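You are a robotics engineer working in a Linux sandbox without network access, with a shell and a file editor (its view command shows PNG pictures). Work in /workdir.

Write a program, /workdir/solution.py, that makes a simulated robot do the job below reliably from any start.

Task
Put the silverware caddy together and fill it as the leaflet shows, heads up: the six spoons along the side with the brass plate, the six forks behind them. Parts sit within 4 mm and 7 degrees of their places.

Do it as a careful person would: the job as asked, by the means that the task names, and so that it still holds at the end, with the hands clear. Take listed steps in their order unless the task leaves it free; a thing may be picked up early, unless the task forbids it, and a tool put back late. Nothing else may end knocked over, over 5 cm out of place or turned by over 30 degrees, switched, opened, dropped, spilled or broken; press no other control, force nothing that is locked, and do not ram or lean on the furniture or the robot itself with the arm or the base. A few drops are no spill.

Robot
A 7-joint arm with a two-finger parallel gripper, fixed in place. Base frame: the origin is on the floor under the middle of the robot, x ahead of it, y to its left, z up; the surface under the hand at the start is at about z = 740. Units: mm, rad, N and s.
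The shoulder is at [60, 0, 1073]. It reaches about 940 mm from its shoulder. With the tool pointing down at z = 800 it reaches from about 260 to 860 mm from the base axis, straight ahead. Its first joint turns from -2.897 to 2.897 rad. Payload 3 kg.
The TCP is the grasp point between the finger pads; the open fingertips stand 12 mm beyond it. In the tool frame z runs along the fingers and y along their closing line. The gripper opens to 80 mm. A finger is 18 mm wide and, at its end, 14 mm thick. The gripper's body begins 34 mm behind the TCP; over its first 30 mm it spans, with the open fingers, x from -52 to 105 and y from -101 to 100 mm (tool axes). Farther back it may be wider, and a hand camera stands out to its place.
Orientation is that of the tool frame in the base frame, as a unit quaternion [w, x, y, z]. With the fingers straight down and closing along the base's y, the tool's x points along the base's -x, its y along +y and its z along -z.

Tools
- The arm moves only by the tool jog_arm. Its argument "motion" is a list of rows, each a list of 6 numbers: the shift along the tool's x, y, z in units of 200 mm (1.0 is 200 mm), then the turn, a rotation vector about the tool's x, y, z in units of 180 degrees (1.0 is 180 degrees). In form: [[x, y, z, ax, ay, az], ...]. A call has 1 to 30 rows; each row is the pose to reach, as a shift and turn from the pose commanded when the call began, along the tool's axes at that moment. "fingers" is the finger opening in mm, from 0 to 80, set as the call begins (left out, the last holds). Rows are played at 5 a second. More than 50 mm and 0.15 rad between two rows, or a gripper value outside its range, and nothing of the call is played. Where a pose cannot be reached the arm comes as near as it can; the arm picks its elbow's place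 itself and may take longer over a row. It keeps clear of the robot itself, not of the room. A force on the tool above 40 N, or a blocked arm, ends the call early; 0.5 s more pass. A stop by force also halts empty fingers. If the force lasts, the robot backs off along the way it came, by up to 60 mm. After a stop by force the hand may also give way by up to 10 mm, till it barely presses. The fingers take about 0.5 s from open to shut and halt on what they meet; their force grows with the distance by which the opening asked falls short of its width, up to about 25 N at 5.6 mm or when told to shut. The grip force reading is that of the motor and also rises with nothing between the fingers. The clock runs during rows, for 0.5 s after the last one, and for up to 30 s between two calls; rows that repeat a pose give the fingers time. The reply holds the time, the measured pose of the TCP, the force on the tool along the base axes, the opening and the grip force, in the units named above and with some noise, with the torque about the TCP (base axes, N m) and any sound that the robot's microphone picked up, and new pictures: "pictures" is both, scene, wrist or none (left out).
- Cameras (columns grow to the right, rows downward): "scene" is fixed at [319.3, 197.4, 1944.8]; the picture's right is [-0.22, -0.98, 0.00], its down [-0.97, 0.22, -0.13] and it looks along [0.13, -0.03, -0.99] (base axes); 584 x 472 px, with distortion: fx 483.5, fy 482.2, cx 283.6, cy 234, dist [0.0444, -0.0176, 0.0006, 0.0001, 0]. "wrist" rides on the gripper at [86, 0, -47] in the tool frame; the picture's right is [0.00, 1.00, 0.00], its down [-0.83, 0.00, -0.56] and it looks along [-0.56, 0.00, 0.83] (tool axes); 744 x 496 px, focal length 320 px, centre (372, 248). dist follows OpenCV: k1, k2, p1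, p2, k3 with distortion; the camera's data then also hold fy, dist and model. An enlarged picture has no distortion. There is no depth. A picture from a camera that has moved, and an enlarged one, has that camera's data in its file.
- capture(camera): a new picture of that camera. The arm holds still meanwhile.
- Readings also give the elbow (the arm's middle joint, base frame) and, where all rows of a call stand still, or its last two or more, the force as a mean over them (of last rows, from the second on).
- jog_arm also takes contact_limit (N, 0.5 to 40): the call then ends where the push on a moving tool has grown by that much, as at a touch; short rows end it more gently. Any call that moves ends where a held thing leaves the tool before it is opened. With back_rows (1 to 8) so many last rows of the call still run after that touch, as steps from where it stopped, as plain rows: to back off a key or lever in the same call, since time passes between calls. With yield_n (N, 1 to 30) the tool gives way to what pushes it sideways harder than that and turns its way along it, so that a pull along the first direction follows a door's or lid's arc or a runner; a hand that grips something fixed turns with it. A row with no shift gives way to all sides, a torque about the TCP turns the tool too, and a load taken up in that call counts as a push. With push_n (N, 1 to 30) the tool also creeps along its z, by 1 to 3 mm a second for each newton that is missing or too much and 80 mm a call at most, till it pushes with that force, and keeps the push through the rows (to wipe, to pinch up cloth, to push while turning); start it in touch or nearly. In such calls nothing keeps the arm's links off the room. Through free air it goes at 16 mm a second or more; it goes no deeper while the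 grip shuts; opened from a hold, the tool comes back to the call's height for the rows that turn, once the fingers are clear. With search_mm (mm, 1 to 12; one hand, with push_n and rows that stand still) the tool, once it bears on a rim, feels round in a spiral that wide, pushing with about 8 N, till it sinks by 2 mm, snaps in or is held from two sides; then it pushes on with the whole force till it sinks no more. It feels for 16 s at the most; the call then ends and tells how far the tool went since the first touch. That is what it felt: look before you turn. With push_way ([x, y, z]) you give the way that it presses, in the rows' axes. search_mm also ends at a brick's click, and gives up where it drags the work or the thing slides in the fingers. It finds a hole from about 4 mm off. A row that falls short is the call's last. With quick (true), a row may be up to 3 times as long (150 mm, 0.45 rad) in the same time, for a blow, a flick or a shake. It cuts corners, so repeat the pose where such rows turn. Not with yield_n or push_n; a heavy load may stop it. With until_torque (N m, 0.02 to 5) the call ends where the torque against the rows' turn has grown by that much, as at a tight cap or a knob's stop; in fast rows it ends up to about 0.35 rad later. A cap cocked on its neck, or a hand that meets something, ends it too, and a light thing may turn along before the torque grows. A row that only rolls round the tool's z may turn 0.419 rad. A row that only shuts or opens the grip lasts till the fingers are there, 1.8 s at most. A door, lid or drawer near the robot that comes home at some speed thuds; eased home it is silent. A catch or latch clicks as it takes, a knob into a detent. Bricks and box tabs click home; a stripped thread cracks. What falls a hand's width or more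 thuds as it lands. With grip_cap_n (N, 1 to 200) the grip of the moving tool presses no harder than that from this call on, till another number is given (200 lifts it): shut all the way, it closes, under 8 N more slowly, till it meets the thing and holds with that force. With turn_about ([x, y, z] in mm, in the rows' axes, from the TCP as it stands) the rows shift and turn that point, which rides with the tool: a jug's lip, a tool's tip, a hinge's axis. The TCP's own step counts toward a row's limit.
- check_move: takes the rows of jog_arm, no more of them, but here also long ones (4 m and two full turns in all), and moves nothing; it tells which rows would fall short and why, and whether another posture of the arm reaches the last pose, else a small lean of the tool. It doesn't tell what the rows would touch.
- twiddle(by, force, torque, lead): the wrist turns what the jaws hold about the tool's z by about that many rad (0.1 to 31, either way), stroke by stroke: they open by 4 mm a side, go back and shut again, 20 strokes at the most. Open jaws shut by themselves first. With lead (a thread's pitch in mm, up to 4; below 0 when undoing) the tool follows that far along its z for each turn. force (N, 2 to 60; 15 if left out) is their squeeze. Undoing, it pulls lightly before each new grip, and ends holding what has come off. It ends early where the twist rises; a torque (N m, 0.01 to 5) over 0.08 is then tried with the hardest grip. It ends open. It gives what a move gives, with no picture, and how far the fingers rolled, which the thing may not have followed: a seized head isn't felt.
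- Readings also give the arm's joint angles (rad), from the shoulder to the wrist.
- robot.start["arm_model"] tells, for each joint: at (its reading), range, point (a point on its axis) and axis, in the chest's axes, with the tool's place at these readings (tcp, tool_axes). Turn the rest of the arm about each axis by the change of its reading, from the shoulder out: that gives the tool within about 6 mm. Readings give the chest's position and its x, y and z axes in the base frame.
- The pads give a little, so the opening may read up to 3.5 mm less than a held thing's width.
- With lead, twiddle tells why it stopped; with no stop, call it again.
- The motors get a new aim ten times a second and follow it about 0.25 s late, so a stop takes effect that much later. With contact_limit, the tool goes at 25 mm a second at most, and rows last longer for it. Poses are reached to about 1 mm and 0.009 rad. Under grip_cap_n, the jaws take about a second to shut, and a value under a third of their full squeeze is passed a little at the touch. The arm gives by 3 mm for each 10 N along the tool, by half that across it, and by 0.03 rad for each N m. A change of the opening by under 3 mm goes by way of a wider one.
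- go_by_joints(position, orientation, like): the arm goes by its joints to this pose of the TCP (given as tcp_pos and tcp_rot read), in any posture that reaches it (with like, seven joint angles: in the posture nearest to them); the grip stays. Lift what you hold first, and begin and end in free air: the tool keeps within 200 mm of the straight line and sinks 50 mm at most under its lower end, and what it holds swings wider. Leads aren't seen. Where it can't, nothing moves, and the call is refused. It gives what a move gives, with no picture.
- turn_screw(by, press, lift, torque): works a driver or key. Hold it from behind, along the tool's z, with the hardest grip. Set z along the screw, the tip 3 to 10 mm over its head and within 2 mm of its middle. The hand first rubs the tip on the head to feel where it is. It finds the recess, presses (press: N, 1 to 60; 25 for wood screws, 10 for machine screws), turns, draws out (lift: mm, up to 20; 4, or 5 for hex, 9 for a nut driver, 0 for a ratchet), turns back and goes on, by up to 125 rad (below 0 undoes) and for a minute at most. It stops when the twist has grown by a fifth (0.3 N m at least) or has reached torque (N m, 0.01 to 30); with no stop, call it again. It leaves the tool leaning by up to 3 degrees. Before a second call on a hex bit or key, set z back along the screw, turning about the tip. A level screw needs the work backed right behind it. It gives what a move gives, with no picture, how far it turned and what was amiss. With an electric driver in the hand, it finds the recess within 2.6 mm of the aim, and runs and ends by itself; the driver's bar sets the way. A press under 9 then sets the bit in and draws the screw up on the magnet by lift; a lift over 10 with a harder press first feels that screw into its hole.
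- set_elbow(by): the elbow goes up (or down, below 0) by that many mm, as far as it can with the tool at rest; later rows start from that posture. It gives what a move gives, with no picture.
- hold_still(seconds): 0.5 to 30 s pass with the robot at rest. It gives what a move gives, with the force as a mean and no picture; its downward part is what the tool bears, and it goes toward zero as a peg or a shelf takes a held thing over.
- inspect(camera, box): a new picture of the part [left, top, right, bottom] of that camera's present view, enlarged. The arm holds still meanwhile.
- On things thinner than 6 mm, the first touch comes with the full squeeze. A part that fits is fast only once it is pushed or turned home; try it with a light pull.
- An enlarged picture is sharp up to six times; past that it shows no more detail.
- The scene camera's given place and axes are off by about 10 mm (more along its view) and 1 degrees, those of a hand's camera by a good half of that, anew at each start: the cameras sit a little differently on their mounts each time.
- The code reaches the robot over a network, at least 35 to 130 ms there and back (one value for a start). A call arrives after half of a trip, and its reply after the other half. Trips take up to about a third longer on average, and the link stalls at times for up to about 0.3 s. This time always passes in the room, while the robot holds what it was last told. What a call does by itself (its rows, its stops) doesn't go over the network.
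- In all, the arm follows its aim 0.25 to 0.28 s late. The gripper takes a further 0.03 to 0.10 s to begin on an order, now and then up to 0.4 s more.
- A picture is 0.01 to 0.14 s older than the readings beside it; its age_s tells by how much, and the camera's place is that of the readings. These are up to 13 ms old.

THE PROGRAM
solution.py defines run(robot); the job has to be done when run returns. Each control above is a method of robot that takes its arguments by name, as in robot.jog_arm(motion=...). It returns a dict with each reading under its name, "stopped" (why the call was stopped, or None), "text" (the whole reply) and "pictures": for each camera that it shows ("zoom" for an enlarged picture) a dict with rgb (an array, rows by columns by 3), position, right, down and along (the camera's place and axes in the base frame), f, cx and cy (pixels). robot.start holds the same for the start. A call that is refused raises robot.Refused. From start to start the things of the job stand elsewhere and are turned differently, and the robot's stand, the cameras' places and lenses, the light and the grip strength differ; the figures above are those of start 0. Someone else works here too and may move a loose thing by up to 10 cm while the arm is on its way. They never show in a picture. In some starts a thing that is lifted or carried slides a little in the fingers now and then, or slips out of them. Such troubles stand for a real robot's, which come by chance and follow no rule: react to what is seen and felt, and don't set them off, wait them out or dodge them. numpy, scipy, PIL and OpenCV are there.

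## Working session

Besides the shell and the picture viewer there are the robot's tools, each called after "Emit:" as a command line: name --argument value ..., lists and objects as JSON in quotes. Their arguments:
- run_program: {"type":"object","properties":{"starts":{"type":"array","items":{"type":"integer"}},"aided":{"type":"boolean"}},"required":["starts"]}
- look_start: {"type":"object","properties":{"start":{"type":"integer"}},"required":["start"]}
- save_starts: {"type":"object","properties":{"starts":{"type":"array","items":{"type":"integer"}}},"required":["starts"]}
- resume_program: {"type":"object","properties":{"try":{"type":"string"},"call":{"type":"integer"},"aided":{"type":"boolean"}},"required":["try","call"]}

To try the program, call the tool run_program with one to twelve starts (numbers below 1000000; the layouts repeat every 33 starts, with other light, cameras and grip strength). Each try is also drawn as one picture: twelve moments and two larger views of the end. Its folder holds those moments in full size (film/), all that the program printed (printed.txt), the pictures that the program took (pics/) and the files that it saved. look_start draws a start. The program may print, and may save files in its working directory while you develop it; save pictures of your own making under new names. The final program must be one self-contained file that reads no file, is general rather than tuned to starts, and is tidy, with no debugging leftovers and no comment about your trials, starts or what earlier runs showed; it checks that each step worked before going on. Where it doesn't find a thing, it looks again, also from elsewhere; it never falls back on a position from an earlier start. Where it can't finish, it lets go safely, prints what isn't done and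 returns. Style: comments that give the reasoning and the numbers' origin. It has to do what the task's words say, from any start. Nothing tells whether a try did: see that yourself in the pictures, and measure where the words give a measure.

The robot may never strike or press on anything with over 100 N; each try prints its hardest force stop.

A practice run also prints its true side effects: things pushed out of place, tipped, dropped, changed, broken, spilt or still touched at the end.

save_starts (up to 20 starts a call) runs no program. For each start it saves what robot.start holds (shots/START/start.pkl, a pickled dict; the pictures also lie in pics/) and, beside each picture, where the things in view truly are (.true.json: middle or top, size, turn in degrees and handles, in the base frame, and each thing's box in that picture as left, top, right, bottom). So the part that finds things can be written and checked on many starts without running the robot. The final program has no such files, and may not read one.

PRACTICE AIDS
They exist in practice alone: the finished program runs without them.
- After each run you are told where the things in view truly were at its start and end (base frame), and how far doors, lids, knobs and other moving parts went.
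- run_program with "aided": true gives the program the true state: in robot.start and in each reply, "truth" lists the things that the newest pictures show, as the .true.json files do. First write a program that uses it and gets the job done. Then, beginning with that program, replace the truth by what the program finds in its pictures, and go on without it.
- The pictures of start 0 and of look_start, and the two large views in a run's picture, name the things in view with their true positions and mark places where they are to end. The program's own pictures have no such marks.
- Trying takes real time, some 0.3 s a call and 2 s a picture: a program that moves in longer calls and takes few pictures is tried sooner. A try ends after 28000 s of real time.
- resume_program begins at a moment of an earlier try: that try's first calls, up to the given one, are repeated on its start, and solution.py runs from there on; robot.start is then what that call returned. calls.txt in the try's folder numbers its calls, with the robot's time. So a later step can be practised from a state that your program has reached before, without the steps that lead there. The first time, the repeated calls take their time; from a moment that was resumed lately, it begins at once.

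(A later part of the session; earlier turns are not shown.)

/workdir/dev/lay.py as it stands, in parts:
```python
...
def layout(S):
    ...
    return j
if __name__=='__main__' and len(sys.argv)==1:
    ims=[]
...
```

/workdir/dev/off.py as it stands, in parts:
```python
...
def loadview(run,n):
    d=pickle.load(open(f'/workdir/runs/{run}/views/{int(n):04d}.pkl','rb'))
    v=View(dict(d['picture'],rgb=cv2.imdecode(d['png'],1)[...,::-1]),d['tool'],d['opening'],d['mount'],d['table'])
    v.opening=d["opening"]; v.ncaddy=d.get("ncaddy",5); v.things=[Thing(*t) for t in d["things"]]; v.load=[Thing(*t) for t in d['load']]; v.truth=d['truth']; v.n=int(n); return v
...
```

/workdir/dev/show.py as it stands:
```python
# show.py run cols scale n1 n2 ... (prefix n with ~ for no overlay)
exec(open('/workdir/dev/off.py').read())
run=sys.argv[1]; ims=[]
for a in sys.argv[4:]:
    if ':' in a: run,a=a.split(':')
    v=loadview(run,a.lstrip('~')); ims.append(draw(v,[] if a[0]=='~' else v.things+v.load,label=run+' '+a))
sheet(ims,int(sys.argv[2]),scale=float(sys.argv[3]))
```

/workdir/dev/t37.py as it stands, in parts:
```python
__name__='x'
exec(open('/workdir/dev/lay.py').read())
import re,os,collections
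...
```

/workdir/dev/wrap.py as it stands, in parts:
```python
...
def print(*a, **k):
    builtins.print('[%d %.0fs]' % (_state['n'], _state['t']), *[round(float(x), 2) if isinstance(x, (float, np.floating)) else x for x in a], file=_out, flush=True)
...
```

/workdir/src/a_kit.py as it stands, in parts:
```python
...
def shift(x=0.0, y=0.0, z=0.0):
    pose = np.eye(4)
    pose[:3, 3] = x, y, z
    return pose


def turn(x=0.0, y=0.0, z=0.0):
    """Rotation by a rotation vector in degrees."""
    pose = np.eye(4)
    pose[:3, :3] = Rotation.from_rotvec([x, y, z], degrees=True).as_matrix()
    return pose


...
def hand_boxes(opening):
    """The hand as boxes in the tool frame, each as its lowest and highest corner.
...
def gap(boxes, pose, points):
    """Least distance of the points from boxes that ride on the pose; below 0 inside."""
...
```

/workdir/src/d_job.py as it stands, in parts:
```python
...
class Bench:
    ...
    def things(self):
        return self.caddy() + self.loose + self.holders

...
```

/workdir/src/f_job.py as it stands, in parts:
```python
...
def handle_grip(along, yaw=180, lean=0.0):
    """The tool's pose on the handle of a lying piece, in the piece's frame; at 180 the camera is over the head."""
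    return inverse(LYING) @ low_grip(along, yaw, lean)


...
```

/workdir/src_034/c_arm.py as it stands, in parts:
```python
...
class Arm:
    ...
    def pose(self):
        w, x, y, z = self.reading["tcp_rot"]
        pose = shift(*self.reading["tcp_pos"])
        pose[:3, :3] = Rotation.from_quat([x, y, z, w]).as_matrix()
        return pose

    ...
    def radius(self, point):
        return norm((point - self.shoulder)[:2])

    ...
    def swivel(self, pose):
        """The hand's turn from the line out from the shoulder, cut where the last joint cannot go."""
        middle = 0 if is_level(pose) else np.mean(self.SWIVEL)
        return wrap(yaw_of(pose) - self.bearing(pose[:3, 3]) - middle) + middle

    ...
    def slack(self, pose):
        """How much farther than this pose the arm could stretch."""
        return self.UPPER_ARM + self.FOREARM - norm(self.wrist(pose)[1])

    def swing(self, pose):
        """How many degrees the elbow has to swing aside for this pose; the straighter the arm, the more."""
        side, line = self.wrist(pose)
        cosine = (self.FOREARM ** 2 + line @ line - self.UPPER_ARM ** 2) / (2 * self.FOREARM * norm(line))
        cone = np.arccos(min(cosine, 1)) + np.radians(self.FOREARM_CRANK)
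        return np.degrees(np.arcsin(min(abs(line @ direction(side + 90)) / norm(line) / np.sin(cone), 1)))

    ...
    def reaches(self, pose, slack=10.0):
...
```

Emit:
run_program --starts '[204,205,206,207,208,209,210,211]' --aided true

```text
start 204: the program ran to its end; ended at 279 s after 96 calls; force stops 0; side effects: none; picture: runs/040_start204/film.png
truly, at the start (base frame, mm): slate caddy base middle [416.0, 521.0, 753.0], turned -16.0 degrees; pine tree end middle [248.0, 413.0, 813.0], turned -19.0 degrees; pine tree end middle [346.0, 324.0, 813.0], turned -36.0 degrees; caddy rail middle [223.0, 622.0, 746.0], turned 45.0 degrees; caddy rail middle [521.0, 316.0, 746.0], turned 44.0 degrees; bistro fork middle [162.0, 624.0, 747.0], turned -45.0 degrees; bistro fork middle [124.0, 659.0, 747.0], turned -41.0 degrees; bistro fork middle [72.0, 678.0, 747.0], turned -45.0 degrees; bistro fork middle [45.0, 711.0, 747.0], turned -46.0 degrees; bistro fork middle [14.0, 751.0, 747.0], turned -43.0 degrees; bistro fork middle [18.0, 836.0, 747.0], turned -54.0 degrees; bistro spoon middle [518.0, 235.0, 747.0], turned -46.0 degrees; bistro spoon middle [552.0, 209.0, 747.0], turned -43.0 degrees; bistro spoon middle [591.0, 179.0, 747.0], turned -45.0 degrees; bistro spoon middle [618.0, 135.0, 747.0], turned -46.0 degrees; bistro spoon middle [652.0, 109.0, 747.0], turned -43.0 degrees
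truly, at the end (base frame, mm): slate caddy base middle [416.0, 521.0, 753.0], turned -16.0 degrees; pine tree end middle [241.0, 425.0, 767.0], turned -21.0 degrees; pine tree end middle [346.0, 324.0, 813.0], turned -36.0 degrees; caddy rail middle [223.0, 622.0, 746.0], turned 45.0 degrees; caddy rail middle [521.0, 316.0, 746.0], turned 44.0 degrees; bistro fork middle [162.0, 624.0, 747.0], turned -45.0 degrees; bistro fork middle [124.0, 659.0, 747.0], turned -41.0 degrees; bistro fork middle [72.0, 678.0, 747.0], turned -45.0 degrees; bistro fork middle [45.0, 711.0, 747.0], turned -46.0 degrees; bistro fork middle [14.0, 751.0, 747.0], turned -43.0 degrees; bistro fork middle [18.0, 836.0, 747.0], turned -54.0 degrees; bistro spoon middle [518.0, 235.0, 747.0], turned -46.0 degrees; bistro spoon middle [552.0, 209.0, 747.0], turned -43.0 degrees; bistro spoon middle [591.0, 179.0, 747.0], turned -45.0 degrees; bistro spoon middle [618.0, 135.0, 747.0], turned -46.0 degrees; bistro spoon middle [652.0, 109.0, 747.0], turned -43.0 degrees
left: [('end', -147.0, 0.0), ('end', 147.0, 0.0), ('rail', 0.0, 34.0), ('rail', 0.0, -34.0)] t 279.2

start 205: the program ran to its end; ended at 532 s after 176 calls; force stops 0; side effects: none; picture: runs/040_start205/film.png
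truly, at the start (base frame, mm): slate caddy base middle [533.0, 499.0, 753.0], turned -43.0 degrees; pine tree end middle [363.0, 477.0, 813.0], turned -60.0 degrees; pine tree end middle [501.0, 316.0, 813.0], turned -58.0 degrees; caddy rail middle [358.0, 624.0, 746.0], turned 44.0 degrees; caddy rail middle [668.0, 333.0, 746.0], turned 44.0 degrees; bistro fork middle [282.0, 616.0, 747.0], turned -47.0 degrees; bistro fork middle [251.0, 655.0, 747.0], turned -43.0 degrees; bistro fork middle [226.0, 689.0, 747.0], turned -45.0 degrees; bistro fork middle [187.0, 711.0, 747.0], turned -47.0 degrees; bistro fork middle [156.0, 751.0, 747.0], turned -43.0 degrees; bistro fork middle [114.0, 822.0, 747.0], turned -29.0 degrees; bistro spoon middle [659.0, 235.0, 747.0], turned -47.0 degrees; bistro spoon middle [694.0, 209.0, 747.0], turned -43.0 degrees; bistro spoon middle [733.0, 178.0, 747.0], turned -45.0 degrees; bistro spoon middle [759.0, 135.0, 747.0], turned -47.0 degrees; bistro spoon middle [793.0, 109.0, 747.0], turned -43.0 degrees
truly, at the end (base frame, mm): slate caddy base middle [533.0, 499.0, 753.0], turned -43.0 degrees; pine tree end middle [424.0, 598.0, 818.0], turned 48.0 degrees; pine tree end middle [641.0, 400.0, 818.0], turned 47.0 degrees; caddy rail middle [555.0, 524.0, 824.0], turned 137.0 degrees; caddy rail middle [510.0, 473.0, 824.0], turned 137.0 degrees; bistro fork middle [282.0, 616.0, 747.0], turned -47.0 degrees; bistro fork middle [251.0, 655.0, 747.0], turned -43.0 degrees; bistro fork middle [226.0, 689.0, 747.0], turned -45.0 degrees; bistro fork middle [187.0, 711.0, 747.0], turned -47.0 degrees; bistro fork middle [156.0, 751.0, 747.0], turned -43.0 degrees; bistro fork middle [114.0, 822.0, 747.0], turned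 -29.0 degrees; bistro spoon middle [659.0, 235.0, 747.0], turned -47.0 degrees; bistro spoon middle [694.0, 209.0, 747.0], turned -43.0 degrees; bistro spoon middle [733.0, 178.0, 747.0], turned -45.0 degrees; bistro spoon middle [759.0, 135.0, 747.0], turned -47.0 degrees; bistro spoon middle [793.0, 109.0, 747.0], turned -43.0 degrees
left: [] t 532.4

start 206: the program ran to its end; ended at 991 s after 259 calls; force stops 0; side effects: none; picture: runs/040_start206/film.png
truly, at the start (base frame, mm): slate caddy base middle [538.0, 498.0, 753.0], turned -46.0 degrees; pine tree end middle [363.0, 421.0, 813.0], turned -40.0 degrees; pine tree end middle [514.0, 328.0, 813.0], turned -51.0 degrees; caddy rail middle [361.0, 611.0, 746.0], turned 48.0 degrees; caddy rail middle [664.0, 322.0, 746.0], turned 45.0 degrees; bistro fork middle [275.0, 607.0, 747.0], turned -50.0 degrees; bistro fork middle [251.0, 655.0, 747.0], turned -43.0 degrees; bistro fork middle [226.0, 689.0, 747.0], turned -45.0 degrees; bistro fork middle [187.0, 711.0, 747.0], turned -47.0 degrees; bistro fork middle [177.0, 770.0, 747.0], turned -46.0 degrees; bistro fork middle [91.0, 813.0, 747.0], turned -58.0 degrees; bistro spoon middle [651.0, 238.0, 747.0], turned -46.0 degrees; bistro spoon middle [690.0, 205.0, 747.0], turned -44.0 degrees; bistro spoon middle [733.0, 178.0, 747.0], turned -45.0 degrees; bistro spoon middle [759.0, 135.0, 747.0], turned -47.0 degrees; bistro spoon middle [793.0, 109.0, 747.0], turned -43.0 degrees
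truly, at the end (base frame, mm): slate caddy base middle [538.0, 498.0, 753.0], turned -46.0 degrees; pine tree end middle [436.0, 603.0, 818.0], turned -136.0 degrees; pine tree end middle [640.0, 391.0, 818.0], turned -136.0 degrees; caddy rail middle [512.0, 615.0, 772.0], turned 84.0 degrees; caddy rail middle [563.0, 520.0, 824.0], turned 134.0 degrees; bistro fork middle [275.0, 607.0, 747.0], turned -50.0 degrees; bistro fork middle [251.0, 655.0, 747.0], turned -43.0 degrees; bistro fork middle [226.0, 689.0, 747.0], turned -45.0 degrees; bistro fork middle [187.0, 711.0, 747.0], turned -47.0 degrees; bistro fork middle [177.0, 770.0, 747.0], turned -46.0 degrees; bistro fork middle [91.0, 813.0, 747.0], turned -58.0 degrees; bistro spoon middle [651.0, 238.0, 747.0], turned -46.0 degrees; bistro spoon middle [690.0, 205.0, 747.0], turned -44.0 degrees; bistro spoon middle [733.0, 178.0, 747.0], turned -45.0 degrees; bistro spoon middle [759.0, 135.0, 747.0], turned -47.0 degrees; bistro spoon middle [793.0, 109.0, 747.0], turned -43.0 degrees
left: [('rail', 0.0, -34.0)] t 991.0

start 207: the program ran to its end; ended at 276 s after 94 calls; force stops 0; side effects: none; picture: runs/040_start207/film.png
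truly, at the start (base frame, mm): slate caddy base middle [441.0, 484.0, 753.0], turned -51.0 degrees; pine tree end middle [267.0, 453.0, 813.0], turned -69.0 degrees; pine tree end middle [391.0, 292.0, 813.0], turned -10.0 degrees; caddy rail middle [258.0, 586.0, 746.0], turned 45.0 degrees; caddy rail middle [556.0, 294.0, 746.0], turned 49.0 degrees; bistro fork middle [179.0, 579.0, 747.0], turned -43.0 degrees; bistro fork middle [147.0, 623.0, 747.0], turned -44.0 degrees; bistro fork middle [119.0, 654.0, 747.0], turned -45.0 degrees; bistro fork middle [66.0, 662.0, 747.0], turned -47.0 degrees; bistro fork middle [50.0, 715.0, 747.0], turned -43.0 degrees; bistro fork middle [64.0, 824.0, 747.0], turned -40.0 degrees; bistro spoon middle [553.0, 199.0, 747.0], turned -46.0 degrees; bistro spoon middle [587.0, 174.0, 747.0], turned -43.0 degrees; bistro spoon middle [627.0, 143.0, 747.0], turned -45.0 degrees; bistro spoon middle [653.0, 100.0, 747.0], turned -46.0 degrees; bistro spoon middle [687.0, 74.0, 747.0], turned -43.0 degrees
truly, at the end (base frame, mm): slate caddy base middle [441.0, 484.0, 753.0], turned -51.0 degrees; pine tree end middle [269.0, 631.0, 760.0], turned -131.0 degrees; pine tree end middle [391.0, 292.0, 813.0], turned -10.0 degrees; caddy rail middle [258.0, 586.0, 746.0], turned 45.0 degrees; caddy rail middle [556.0, 294.0, 746.0], turned 49.0 degrees; bistro fork middle [171.0, 587.0, 748.0], turned -55.0 degrees; bistro fork middle [147.0, 623.0, 747.0], turned -44.0 degrees; bistro fork middle [119.0, 654.0, 747.0], turned -45.0 degrees; bistro fork middle [66.0, 662.0, 747.0], turned -47.0 degrees; bistro fork middle [50.0, 715.0, 747.0], turned -43.0 degrees; bistro fork middle [64.0, 824.0, 747.0], turned -40.0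 degrees; bistro spoon middle [553.0, 199.0, 747.0], turned -46.0 degrees; bistro spoon middle [587.0, 174.0, 747.0], turned -43.0 degrees; bistro spoon middle [627.0, 143.0, 747.0], turned -45.0 degrees; bistro spoon middle [653.0, 100.0, 747.0], turned -46.0 degrees; bistro spoon middle [687.0, 74.0, 747.0], turned -43.0 degrees
left: [('end', -147.0, 0.0), ('end', 147.0, 0.0), ('rail', 0.0, 34.0), ('rail', 0.0, -34.0)] t 276.3

start 208: the program ran to its end; ended at 411 s after 145 calls; force stops 0; side effects: none; picture: runs/040_start208/film.png
truly, at the start (base frame, mm): slate caddy base middle [464.0, 563.0, 753.0], turned -53.0 degrees; pine tree end middle [271.0, 523.0, 813.0], turned -54.0 degrees; pine tree end middle [325.0, 381.0, 813.0], turned -12.0 degrees; caddy rail middle [222.0, 622.0, 746.0], turned 46.0 degrees; caddy rail middle [519.0, 313.0, 746.0], turned 46.0 degrees; bistro fork middle [133.0, 614.0, 747.0], turned -47.0 degrees; bistro fork middle [110.0, 655.0, 747.0], turned -43.0 degrees; bistro fork middle [84.0, 689.0, 747.0], turned -45.0 degrees; bistro fork middle [45.0, 711.0, 747.0], turned -46.0 degrees; bistro fork middle [14.0, 751.0, 747.0], turned -43.0 degrees; bistro fork middle [1.0, 842.0, 747.0], turned -57.0 degrees; bistro spoon middle [518.0, 235.0, 747.0], turned -46.0 degrees; bistro spoon middle [552.0, 209.0, 747.0], turned -43.0 degrees; bistro spoon middle [591.0, 179.0, 747.0], turned -45.0 degrees; bistro spoon middle [618.0, 135.0, 747.0], turned -46.0 degrees; bistro spoon middle [652.0, 109.0, 747.0], turned -43.0 degrees
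truly, at the end (base frame, mm): slate caddy base middle [464.0, 563.0, 753.0], turned -53.0 degrees; pine tree end middle [376.0, 680.0, 818.0], turned -143.0 degrees; pine tree end middle [554.0, 446.0, 818.0], turned 37.0 degrees; caddy rail middle [437.0, 543.0, 824.0], turned 128.0 degrees; caddy rail middle [492.0, 584.0, 824.0], turned 127.0 degrees; bistro fork middle [133.0, 614.0, 747.0], turned -47.0 degrees; bistro fork middle [110.0, 655.0, 747.0], turned -43.0 degrees; bistro fork middle [84.0, 689.0, 747.0], turned -45.0 degrees; bistro fork middle [45.0, 711.0, 747.0], turned -46.0 degrees; bistro fork middle [14.0, 751.0, 747.0], turned -43.0 degrees; bistro fork middle [1.0, 842.0, 747.0], turned -57.0 degrees; bistro spoon middle [518.0, 235.0, 747.0], turned -46.0 degrees; bistro spoon middle [552.0, 209.0, 747.0], turned -43.0 degrees; bistro spoon middle [591.0, 179.0, 747.0], turned -45.0 degrees; bistro spoon middle [618.0, 135.0, 747.0], turned -46.0 degrees; bistro spoon middle [652.0, 109.0, 747.0], turned -43.0 degrees
left: [] t 411.5

start 209: the program ran to its end; ended at 521 s after 186 calls; force stops 0; side effects: none; picture: runs/040_start209/film.png
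truly, at the start (base frame, mm): slate caddy base middle [450.0, 409.0, 753.0], turned 150.0 degrees; pine tree end middle [252.0, 344.0, 813.0], turned -59.0 degrees; pine tree end middle [399.0, 244.0, 813.0], turned -38.0 degrees; caddy rail middle [310.0, 567.0, 746.0], turned 45.0 degrees; caddy rail middle [570.0, 224.0, 746.0], turned 43.0 degrees; bistro fork middle [186.0, 519.0, 747.0], turned -47.0 degrees; bistro fork middle [145.0, 549.0, 747.0], turned -43.0 degrees; bistro fork middle [120.0, 583.0, 747.0], turned -45.0 degrees; bistro fork middle [87.0, 611.0, 747.0], turned -44.0 degrees; bistro fork middle [37.0, 631.0, 747.0], turned -43.0 degrees; bistro fork middle [56.0, 752.0, 747.0], turned -42.0 degrees; bistro spoon middle [553.0, 129.0, 747.0], turned -47.0 degrees; bistro spoon middle [587.0, 103.0, 747.0], turned -43.0 degrees; bistro spoon middle [627.0, 72.0, 747.0], turned -45.0 degrees; bistro spoon middle [653.0, 29.0, 747.0], turned -47.0 degrees; bistro spoon middle [687.0, 3.0, 747.0], turned -43.0 degrees
truly, at the end (base frame, mm): slate caddy base middle [450.0, 409.0, 753.0], turned 150.0 degrees; pine tree end middle [322.0, 482.0, 818.0], turned -120.0 degrees; pine tree end middle [578.0, 335.0, 818.0], turned -120.0 degrees; caddy rail middle [467.0, 438.0, 824.0], turned 150.0 degrees; caddy rail middle [434.0, 379.0, 824.0], turned 150.0 degrees; bistro fork middle [186.0, 519.0, 747.0], turned -47.0 degrees; bistro fork middle [145.0, 549.0, 747.0], turned -43.0 degrees; bistro fork middle [120.0, 583.0, 747.0], turned -45.0 degrees; bistro fork middle [87.0, 611.0, 747.0], turned -44.0 degrees; bistro fork middle [37.0, 631.0, 747.0], turned -43.0 degrees; bistro fork middle [56.0, 752.0, 747.0], turned -42.0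 degrees; bistro spoon middle [553.0, 129.0, 747.0], turned -47.0 degrees; bistro spoon middle [587.0, 103.0, 747.0], turned -43.0 degrees; bistro spoon middle [627.0, 72.0, 747.0], turned -45.0 degrees; bistro spoon middle [653.0, 29.0, 747.0], turned -47.0 degrees; bistro spoon middle [687.0, 3.0, 747.0], turned -43.0 degrees
left: [] t 521.3

start 210: the program ran to its end; ended at 681 s after 231 calls; force stops 0; side effects: none; picture: runs/040_start210/film.png
truly, at the start (base frame, mm): slate caddy base middle [473.0, 511.0, 753.0], turned -43.0 degrees; pine tree end middle [311.0, 402.0, 813.0], turned -51.0 degrees; pine tree end middle [412.0, 316.0, 813.0], turned -43.0 degrees; caddy rail middle [293.0, 622.0, 746.0], turned 45.0 degrees; caddy rail middle [589.0, 318.0, 746.0], turned 42.0 degrees; bistro fork middle [275.0, 686.0, 747.0], turned -45.0 degrees; bistro fork middle [181.0, 655.0, 747.0], turned -43.0 degrees; bistro fork middle [155.0, 689.0, 747.0], turned -45.0 degrees; bistro fork middle [186.0, 787.0, 747.0], turned -46.0 degrees; bistro fork middle [85.0, 751.0, 747.0], turned -43.0 degrees; bistro fork middle [65.0, 818.0, 747.0], turned -35.0 degrees; bistro spoon middle [589.0, 235.0, 747.0], turned -46.0 degrees; bistro spoon middle [623.0, 209.0, 747.0], turned -43.0 degrees; bistro spoon middle [662.0, 179.0, 747.0], turned -45.0 degrees; bistro spoon middle [688.0, 135.0, 747.0], turned -46.0 degrees; bistro spoon middle [723.0, 110.0, 747.0], turned -43.0 degrees
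truly, at the end (base frame, mm): slate caddy base middle [473.0, 511.0, 753.0], turned -43.0 degrees; pine tree end middle [366.0, 611.0, 818.0], turned 47.0 degrees; pine tree end middle [581.0, 411.0, 818.0], turned -133.0 degrees; caddy rail middle [450.0, 487.0, 824.0], turned 137.0 degrees; caddy rail middle [497.0, 536.0, 824.0], turned 137.0 degrees; bistro fork middle [262.0, 696.0, 747.0], turned -34.0 degrees; bistro fork middle [181.0, 655.0, 747.0], turned -43.0 degrees; bistro fork middle [155.0, 689.0, 747.0], turned -45.0 degrees; bistro fork middle [186.0, 787.0, 747.0], turned -46.0 degrees; bistro fork middle [85.0, 751.0, 747.0], turned -43.0 degrees; bistro fork middle [65.0, 818.0, 747.0], turned -35.0 degrees; bistro spoon middle [589.0, 235.0, 747.0], turned -46.0 degrees; bistro spoon middle [623.0, 209.0, 747.0], turned -43.0 degrees; bistro spoon middle [662.0, 179.0, 747.0], turned -45.0 degrees; bistro spoon middle [688.0, 135.0, 747.0], turned -46.0 degrees; bistro spoon middle [723.0, 110.0, 747.0], turned -43.0 degrees
left: [] t 681.1

start 211: the program ran to its end; ended at 423 s after 150 calls; force stops 0; side effects: none; picture: runs/040_start211/film.png
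truly, at the start (base frame, mm): slate caddy base middle [524.0, 409.0, 753.0], turned 118.0 degrees; pine tree end middle [339.0, 360.0, 813.0], turned -49.0 degrees; pine tree end middle [464.0, 219.0, 813.0], turned -23.0 degrees; caddy rail middle [329.0, 515.0, 746.0], turned 45.0 degrees; caddy rail middle [629.0, 216.0, 746.0], turned 45.0 degrees; bistro fork middle [248.0, 515.0, 747.0], turned -43.0 degrees; bistro fork middle [214.0, 546.0, 747.0], turned -43.0 degrees; bistro fork middle [190.0, 583.0, 747.0], turned -45.0 degrees; bistro fork middle [152.0, 605.0, 747.0], turned -47.0 degrees; bistro fork middle [121.0, 644.0, 747.0], turned -43.0 degrees; bistro fork middle [88.0, 738.0, 747.0], turned -36.0 degrees; bistro spoon middle [623.0, 136.0, 747.0], turned -46.0 degrees; bistro spoon middle [658.0, 103.0, 747.0], turned -43.0 degrees; bistro spoon middle [697.0, 72.0, 747.0], turned -45.0 degrees; bistro spoon middle [724.0, 29.0, 747.0], turned -47.0 degrees; bistro spoon middle [758.0, 3.0, 747.0], turned -43.0 degrees
truly, at the end (base frame, mm): slate caddy base middle [524.0, 409.0, 753.0], turned 118.0 degrees; pine tree end middle [410.0, 554.0, 772.0], turned 36.0 degrees; pine tree end middle [594.0, 279.0, 818.0], turned -152.0 degrees; caddy rail middle [329.0, 516.0, 746.0], turned 45.0 degrees; caddy rail middle [629.0, 216.0, 746.0], turned 45.0 degrees; bistro fork middle [248.0, 515.0, 747.0], turned -43.0 degrees; bistro fork middle [214.0, 546.0, 747.0], turned -43.0 degrees; bistro fork middle [190.0, 583.0, 747.0], turned -45.0 degrees; bistro fork middle [152.0, 605.0, 747.0], turned -47.0 degrees; bistro fork middle [121.0, 644.0, 747.0], turned -43.0 degrees; bistro fork middle [88.0, 738.0, 747.0], turned -36.0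 degrees; bistro spoon middle [623.0, 136.0, 747.0], turned -46.0 degrees; bistro spoon middle [658.0, 103.0, 747.0], turned -43.0 degrees; bistro spoon middle [697.0, 72.0, 747.0], turned -45.0 degrees; bistro spoon middle [724.0, 29.0, 747.0], turned -47.0 degrees; bistro spoon middle [758.0, 3.0, 747.0], turned -43.0 degrees
left: [('end', 147.0, 0.0), ('rail', 0.0, 34.0), ('rail', 0.0, -34.0)] t 423.2
```

```bash
cd /workdir; for s in 204 205 206 207 208 209 210 211; do echo == $s; cut -c1-180 runs/040_start$s/out.txt | grep "DROP\|Trouble\|truth\|grasp\|search" | grep -v "row 1: the held" | awk '{k=$0; sub(/^\[[^]]*\]/,"",k); sub(/tcp.*/,"",k); if (c[k]++<1) print}' | head -24; done
```

```text
== 204
[19 83s] grasp end 11.6 [-0.04  1.27 -0.2 ]
[21 87s] DROP end 8 15 [265.33 494.09 803.1 ]
[24 91s]    truth [('end', [241.0, 425.0, 767.0], -21.0, 90), ('end', [346.0, 324.0, 813.0], -36.0, 0)] tcp [270.  534.1 892.7]
[36 131s] Trouble: there is no room for the hand at the fallen end.
== 205
[17 69s] grasp end 11.5 [-0.59  0.37 -0.7 ]
[19 73s] DROP end 3 14 [369.72 490.9  802.6 ]
[22 76s]    truth [('end', [436.0, 522.0, 773.0], -65.0, 86)] tcp [389.9 524.8 892.4]
[39 135s] grasp end 23.8 [ 0.45 -0.05 -1.03]
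[53 185s] grasp end 11.7 [ 0.94 -0.31  0.06]
[67 223s] grasp end 12.0 [ 0.07 -0.38 -0.1 ]
[69 227s] DROP end 3 14 [514.38 324.43 802.8 ]
[72 230s]    truth [('end', [540.0, 335.0, 827.0], -56.0, 20)] tcp [556.2 351.3 894.7]
[74 233s] Trouble: the move was stopped in row 4: the held thing left the tool.
[75 234s]    truth [('end', [596.0, 411.0, 772.0], -52.0, 90)] tcp [557.1 349.4 907. ]
[97 310s] grasp end 23.4 [-0.32  0.34  1.63]
[111 362s] grasp end 11.6 [0.6  1.23 0.33]
[126 400s] grasp rail 29.1 [1.05 0.51 0.4 ]
[128 405s] DROP rail 6 22 [376.79 626.18 917.42]
[131 408s]    truth [('rail', [377.0, 628.0, 746.0], 54.0, 0)] tcp [408.9 560.3 930.9]
[148 460s] grasp rail 29.1 [ 0.51 -0.2   0.55]
[166 507s] grasp rail 29.0 [ 0.11 -0.64  0.74]
== 206
[19 80s] grasp end 11.6 [-0.01  0.19 -1.4 ]
[21 85s] DROP end 12 16 [423.09 572.66 803.4 ]
[24 89s]    truth [('end', [424.0, 574.0, 834.0], -121.0, 0)] tcp [435.5 603.2 892.4]
[40 145s] grasp end 11.6 [ 0.91  0.34 -0.19]
[56 184s] grasp end 11.7 [ 0.19  0.09 -0.4 ]
[58 190s] DROP end 6 15 [558.73 353.9  804.7 ]
[61 193s]    truth [('end', [504.0, 335.0, 767.0], -82.0, 90)] tcp [593.4 370.4 893.7]
[77 242s] grasp end 23.3 [ 0.08  0.65 -0.6 ]
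[91 288s] grasp end 12.0 [-0.04  0.15 -0.23]
[110 328s] grasp rail 29.1 [-0.14  0.01 -1.  ]
[112 333s] DROP rail 10 21 [452.23 601.99 917.47]
[115 336s]    truth [('rail', [512.0, 615.0, 772.0], 84.0, 11)] tcp [525.1 520.1 931.8]
[125 372s] Trouble: the rail is not where it was.
[137 411s] grasp rail 29.2 [-1.81  0.09 -0.86]
[158 523s]    truth [('rail', [512.0, 615.0, 772.0], 84.0, 11), ('rail', [563.0, 520.0, 824.0], 134.0, 0)] tcp [ 503.4  592.9 1020.7]
[170 570s]    truth [('rail', [563.0, 520.0, 824.0], 134.0, 0)] tcp [ 503.3  591.6 1022.5]
[212 771s]    truth [] tcp [ 494.9  591.7 1054.8]
== 207
[17 72s] grasp end 11.8 [ 0.24 -0.05  0.3 ]
[19 76s] DROP end 10 14 [331.24 569.8  804.08]
[22 81s]    truth [('end', [269.0, 631.0, 760.0], -131.0, 101)] tcp [346.1 596.5 895.7]
[34 120s] Trouble: there is no room for the hand at the fallen end.
== 208
[21 74s] grasp end 11.6 [-0.81 -0.56 -0.5 ]
[23 77s] DROP end 1 16 [271.03 523.15 803.28]
[26 81s]    truth [('end', [271.0, 523.0, 813.0], -54.0, 0), ('end', [325.0, 381.0, 813.0], -12.0, 0)] tcp [287.4 549.7 895.1]
[42 138s] grasp end 11.8 [0.01 0.29 0.  ]
[60 178s] grasp end 11.6 [-0.46 -1.2   1.1 ]
[62 181s] DROP end 1 11 [325.23 381.72 803.8 ]
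[65 185s]    truth [('end', [325.0, 382.0, 813.0], -12.0, 0)] tcp [385.6 409.2 893.4]
[82 235s] grasp end 11.7 [ 0.26 -0.   -0.5 ]
[100 276s] grasp rail 28.9 [-0.88  0.34  0.4 ]
[102 279s] DROP rail 1 21 [222.31 623.16 806.8 ]
[105 283s]    truth [('rail', [220.0, 625.0, 746.0], 46.0, 0)] tcp [220.3 621.9 931.8]
[120 347s] grasp rail 29.4 [ 2.03  1.51 -0.07]
[135 388s] grasp rail 29.0 [-0.39 -0.29 -1.06]
== 209
[22 96s] grasp end 11.9 [-0.21 -0.21  0.8 ]
[24 99s] DROP end 3 15 [414.77 252.68 802.69]
[27 103s]    truth [('end', [252.0, 344.0, 813.0], -59.0, 0), ('end', [468.0, 303.0, 771.0], -46.0, 87)] tcp [461.9 277.7 897.5]
[45 153s] grasp end 23.4 [ 0.32  0.67 -0.1 ]
[58 194s] grasp end 11.9 [-0.45  0.49 -0.86]
[76 237s] grasp end 11.5 [ 0.37 -0.45  1.4 ]
[80 251s] Trouble: the end slid down between the fingers.
[81 252s]    truth [('end', [253.0, 345.0, 813.0], -59.0, 0)] tcp [254.5 340.6 905.5]
[94 287s] grasp end 11.4 [ 0.43 -0.22  0.3 ]
[96 290s] DROP end 1 12 [252.34 345.35 802.28]
[99 293s]    truth [('end', [252.0, 344.0, 813.0], -59.0, 0)] tcp [269.6 378.4 896.8]
[118 353s] grasp end 11.6 [ 0.95  0.31 -0.1 ]
[141 399s] grasp rail 29.1 [-0.23  1.23 -0.5 ]
[143 403s] DROP rail 3 24 [571.59 221.9  878.41]
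[146 406s]    truth [('rail', [572.0, 219.0, 746.0], 48.0, 0)] tcp [555.6 228.5 932.1]
[159 450s] grasp rail 29.1 [1.23 0.52 1.02]
[174 495s] grasp rail 28.9 [ 0.85 -0.39 -0.42]
== 210
[18 74s] grasp end 11.8 [-0.46  0.09 -0.2 ]
[20 78s] DROP end 3 15 [318.31 422.11 802.55]
[23 81s]    truth [('end', [383.0, 461.0, 770.0], -59.0, 87), ('end', [412.0, 316.0, 813.0], -43.0, 0)] tcp [335.1 475.5 895.4]
[40 137s] grasp end 23.4 [-0.15 -0.44  0.65]
[54 188s] grasp end 11.8 [ 0.26 -0.68  0.93]
[73 230s] grasp end 11.8 [ 0.12 -0.05 -1.5 ]
[75 234s] DROP end 4 16 [438.59 334.43 804.35]
[78 238s]    truth [('end', [491.0, 378.0, 765.0], -43.0, 73)] tcp [480.3 357.4 892.8]
[94 284s] grasp end 24.7 [ 0.82 -0.07  0.6 ]
[106 335s] Trouble: there is no room for the hand at the end.
[107 340s]    truth [('end', [366.0, 611.0, 818.0], 47.0, 0), ('end', [472.0, 511.0, 772.0], -3.0, 90)] tcp [432.2 494.4 953.5]
[120 371s] grasp end 23.5 [-0.06 -0.31 -0.01]
[134 418s] grasp end 12.1 [ 0.26 -0.82  1.38]
[149 456s] grasp rail 29.5 [-0.04  0.07 -0.2 ]
[151 460s] Trouble: the move was stopped in row 8: the held thing left the tool.
[152 461s]    truth [('rail', [261.0, 636.0, 746.0], 48.0, 180)] tcp [276.3 578.9 930.4]
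[167 511s] grasp rail 29.1 [-0.73 -0.05 -0.41]
[184 556s] grasp rail 29.4 [ 0.68 -1.18  1.96]
[186 561s] DROP rail 5 22 [259.72 635.96 919.53]
[189 564s]    truth [('rail', [260.0, 632.0, 746.0], 49.0, 180), ('rail', [496.0, 536.0, 824.0], 137.0, 0)] tcp [291.9 565.7 933.4]
[203 611s] grasp rail 29.4 [1.   0.17 1.95]
[206 615s]    truth [('rail', [260.0, 631.0, 746.0], 52.0, 180)] tcp [214.9 584.4 786.3]
[219 656s] grasp rail 29.3 [ 0.48 -0.38  2.94]
== 211
[20 89s] grasp end 11.5 [-0.03  0.06 -0.4 ]
[22 92s] DROP end 3 11 [481.75 228.02 803.5 ]
[25 96s]    truth [('end', [339.0, 360.0, 813.0], -49.0, 0), ('end', [509.0, 303.0, 772.0], -22.0, 87)] tcp [537.1 255.  893.1]
[43 152s] grasp end 23.8 [ 0.89  0.92 -0.13]
[56 195s] grasp end 11.5 [ 0.27 -0.08  0.94]
[73 234s] grasp end 11.4 [ 1.62 -0.18  1.1 ]
[75 238s] DROP end 5 17 [367.07 401.25 803.59]
[78 241s]    truth [('end', [410.0, 554.0, 772.0], 36.0, 90)] tcp [394.3 441.9 896.4]
[90 279s] Trouble: there is no room for the hand at the fallen end.
```

```bash
cd /workdir; cut -c1-200 runs/040_start210/out.txt | sed -n '/^\[94 /,/^\[107 /p;/^\[14[0-9] /p;/^\[15[0-2] /p;/^\[19[0-9] /p;/^\[20[0-9] /p;/^\[21[0-9] /p;/^\[22[0-9] /p'; sed -n '147,152p;202,206p' runs/040_start210/calls.log | cut -c1-260; grep -l "left the tool" runs/0[12]*/out.txt runs/03[0-5]*/out.txt
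```

```text
[94 284s] grasp end 24.7 [ 0.82 -0.07  0.6 ]
[97 299s] held end 57 0.38 [-31.19  -0.35  12.01] [ 0.18 34.34  0.23] [ 6.92 -0.82 50.85]
[104 325s] end [0.86 0.93] [471.69 511.48 771.38] 0.0 89.85
[106 335s] end [0.94 0.95] [471.76 511.25 771.56] 0.0 90.01
[106 335s] Trouble: there is no room for the hand at the end.
[107 340s]    truth [('end', [366.0, 611.0, 818.0], 47.0, 0), ('end', [472.0, 511.0, 772.0], -3.0, 90)] tcp [432.2 494.4 953.5]
[142 434s] confirm ('end', 147.0, 0.0) 0.86 [ 0.   -0.57  0.  ]
[142 434s] FITTED ('end', 147.0, 0.0) [('end', [580.0, 410.0, 818.0], -133.0, 0)] [580.48 410.88 818.2 ] -42.97 real 598 cpu 99
[143 438s] choose 3.67 [-55.    0.   14.5] -26.5 90.73
[144 450s] last look rail 0.96 [-0.55 -0.64  0.  ]
[149 456s] grasp rail 29.5 [-0.04  0.07 -0.2 ]
[151 460s] Trouble: the move was stopped in row 8: the held thing left the tool.
[152 461s]    truth [('rail', [261.0, 636.0, 746.0], 48.0, 180)] tcp [276.3 578.9 930.4]
[195 576s] base 0.89 [-0.05  0.18  0.  ]
[198 592s] choose 3.44 [-66.    0.   14.5] -26.47 91.82
[199 605s] last look rail 0.88 [ 0.6  -0.06  0.  ]
[203 611s] grasp rail 29.4 [1.   0.17 1.95]
[205 614s] Trouble: the move was stopped in row 1: the held thing left the tool.
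[206 615s]    truth [('rail', [260.0, 631.0, 746.0], 52.0, 180)] tcp [214.9 584.4 786.3]
[212 628s] base 0.88 [0.11 0.19 0.  ]
[214 636s] choose 3.45 [-66.    0.   14.5] -22.82 91.82
[215 650s] last look rail 0.92 [ 0.39 -0.04  0.  ]
[219 656s] grasp rail 29.3 [ 0.48 -0.38  2.94]
[221 663s] held rail 2 0.9 [-0.39  0.1  -0.48] [ 0.53  3.92 -0.09] [0.95 0.02 3.96]
[226 670s] stop rail -5.0 [ 0.36 -0.6  -0.53] [0.01, 0.11, 0.02]
[229 677s] confirm ('rail', 0.0, -34.0) 0.93 [-0.56  0.32  0.  ]
[229 677s] FITTED ('rail', 0.0, -34.0) [('rail', [450.0, 487.0, 824.0], 137.0, 180)] [449.74 486.2  824.2 ] -42.97 real 912 cpu 183
147 jog_arm 1 {} -> 452.4 [254.4, 582.3, 770.3] [0.0, -0.382, 0.924, 0.001] F [0.7, -0.6, -0.9] T [-0.02, -0.02, -0.03] w 41.9 0.0 J [ 54.  40.  17. 111. -21.  32.  40.]  
148 jog_arm 6 {'contact_limit': 3.0} -> 454.1 [254.2, 582.5, 755.0] [0.0, -0.386, 0.923, 0.001] F [0.7, -0.3, 0.6] T [-0.06, 0.0, 0.0] w 41.9 0.0 J [ 55.  42.  16. 110. -21.  30.  40.]  
149 jog_arm 3 {'fingers': 0.0} -> 455.5 [254.1, 582.4, 754.5] [0.0, -0.386, 0.923, 0.001] F [-0.04, -0.09, -0.07] T [0.02, -0.01, 0.0] w 29.5 20.6 J [ 55.  42.  16. 110. -21.  30.  40.]  
150 jog_arm 4 {} -> 456.9 [254.7, 581.5, 786.3] [0.0, -0.386, 0.923, 0.001] F [0.1, -0.2, -1.1] T [-0.02, -0.01, -0.03] w 29.5 21.0 J [ 54.  38.  18. 111. -20.  33.  39.]  
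151 jog_arm 22 {'pictures': 'wrist'} -> 460.0 [278.7, 578.6, 929.8] [0.0, -0.445, 0.896, -0.001] F [1.1, -1.1, 0.1] T [0.03, 0.1, 0.03] w 0.2 16.4 J [ 47.  23.  24. 111. -13.  48.  25.] stopped in row 8: the held thing left the tool; the commanded pose is  {'s
152 jog_arm 1 {'pictures': 'wrist'} -> 460.8 [276.3, 578.9, 930.4] [0.0, -0.445, 0.896, -0.001] F [-0.13, 0.18, 0.18] T [-0.02, -0.01, -0.01] w 0.2 16.4 J [ 47.  23.  24. 111. -13.  48.  25.]  
202 jog_arm 1 {} -> 609.3 [216.4, 583.4, 755.5] [-0.01, -0.412, 0.911, 0.028] F [0.0, -0.2, 0.7] T [0.0, 0.01, 0.01] w 41.9 0.0 J [ 67.  40.   8. 114.  -4.  25.  28.]  
203 jog_arm 3 {'fingers': 0.0} -> 610.7 [216.4, 583.4, 755.3] [-0.01, -0.412, 0.911, 0.028] F [-0.07, -0.02, 0.03] T [-0.05, -0.02, -0.01] w 29.4 20.9 J [ 67.  40.   8. 114.  -4.  25.  28.]  
204 jog_arm 4 {} -> 612.1 [215.0, 584.2, 786.4] [-0.01, -0.412, 0.911, 0.028] F [-0.2, -0.7, -0.1] T [0.0, 0.04, -0.02] w 0.0 16.2 J [ 66.  36.   8. 115.  -4.  28.  28.]  
205 jog_arm 22 {'pictures': 'wrist'} -> 614.2 [215.2, 585.2, 787.8] [-0.009, -0.412, 0.911, 0.03] F [0.1, -0.2, 0.8] T [-0.08, 0.01, -0.02] w 0.0 15.6 J [ 66.  35.   8. 115.  -4.  28.  28.] stopped in row 1: the held thing left the tool; the commanded pose is 
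206 jog_arm 1 {'pictures': 'wrist'} -> 615.0 [214.9, 584.4, 786.3] [-0.01, -0.412, 0.911, 0.028] F [0.01, -0.23, -0.35] T [-0.02, 0.01, 0.0] w 0.0 15.8 J [ 66.  36.   8. 115.  -4.  28.  28.]  
runs/010_start11/out.txt
runs/012_start33/out.txt
runs/013_start1/out.txt
runs/014_start1/out.txt
runs/023_start36/out.txt
```

```bash
cd /workdir; cat > dev/t41.py <<'EOF'
exec(open('/workdir/dev/lay.py').read().replace("__name__=='__main__'","False"))
for run,n in (('040_start204',37),('040_start207',35),('040_start211',91)):
    v=loadview(run,n); j=layout(int(run[9:])%33); j.base=v.things[0]; j.loose=v.things[1:]; a=j.arm
    end=[t for t in j.loose if t.kind=='end' and not t.stands][0]
    end.pose = end.pose @ turn(z=180 * (end.pose[2, 1] > 0))
    for lean in (-20,-10,0,10,20,30):
        p=end.pose@shift(y=-1.5) @ handle_grip(92, lean=lean)
        print(run,lean,'swivel %.0f slack %.0f swing %.0f r %.0f'%(a.swivel(p),a.slack(p),a.swing(p),a.radius(p[:3,3])),a.reaches(p),[(t.kind,round(gap(hand_boxes(42),p,t.points),1)) for t in j.things() if t is not end and gap(hand_boxes(42),p,t.points)<8])
EOF
python3 dev/t41.py; python3 dev/show.py 040_start204 2 0.8 36 040_start207:34 040_start211:90 040_start206:123
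```

```text
040_start204 -20 swivel 3 slack 301 swing 0 r 422 True [('end', -3.0), ('holder', 3.3)]
040_start204 -10 swivel 3 slack 338 swing 0 r 422 True [('end', -3.0), ('holder', 3.2)]
040_start204 0 swivel 3 slack 371 swing 0 r 422 True [('end', -3.0), ('holder', 3.2)]
040_start204 10 swivel 3 slack 400 swing 0 r 422 True [('end', -3.0), ('holder', 4.3)]
040_start204 20 swivel 3 slack 420 swing 0 r 422 True [('end', -3.0), ('holder', 4.4)]
040_start204 30 swivel 3 slack 430 swing 0 r 422 False [('end', -3.0), ('holder', 3.5)]
040_start207 -20 swivel -116 slack 121 swing 0 r 682 False [('fork', 0.1)]
040_start207 -10 swivel -116 slack 107 swing 0 r 682 False [('fork', 0.5)]
040_start207 0 swivel -116 slack 91 swing 4 r 681 False [('fork', -0.0)]
040_start207 10 swivel -116 slack 58 swing 90 r 682 False [('fork', 1.8), ('fork', 7.1), ('fork', 2.3)]
040_start207 20 swivel -116 slack 39 swing 90 r 682 False [('fork', 2.8), ('fork', -6.4), ('fork', -3.4)]
040_start207 30 swivel -116 slack 19 swing 90 r 682 False [('fork', 2.2), ('fork', -17.9), ('fork', 7.5), ('fork', -4.5)]
040_start211 -20 swivel -115 slack 152 swing 0 r 671 False []
040_start211 -10 swivel -115 slack 142 swing 0 r 671 False []
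040_start211 0 swivel -115 slack 130 swing 0 r 671 False []
040_start211 10 swivel -115 slack 114 swing 2 r 671 False []
040_start211 20 swivel -115 slack 96 swing 7 r 671 False []
040_start211 30 swivel -115 slack 63 swing 87 r 671 False []
```

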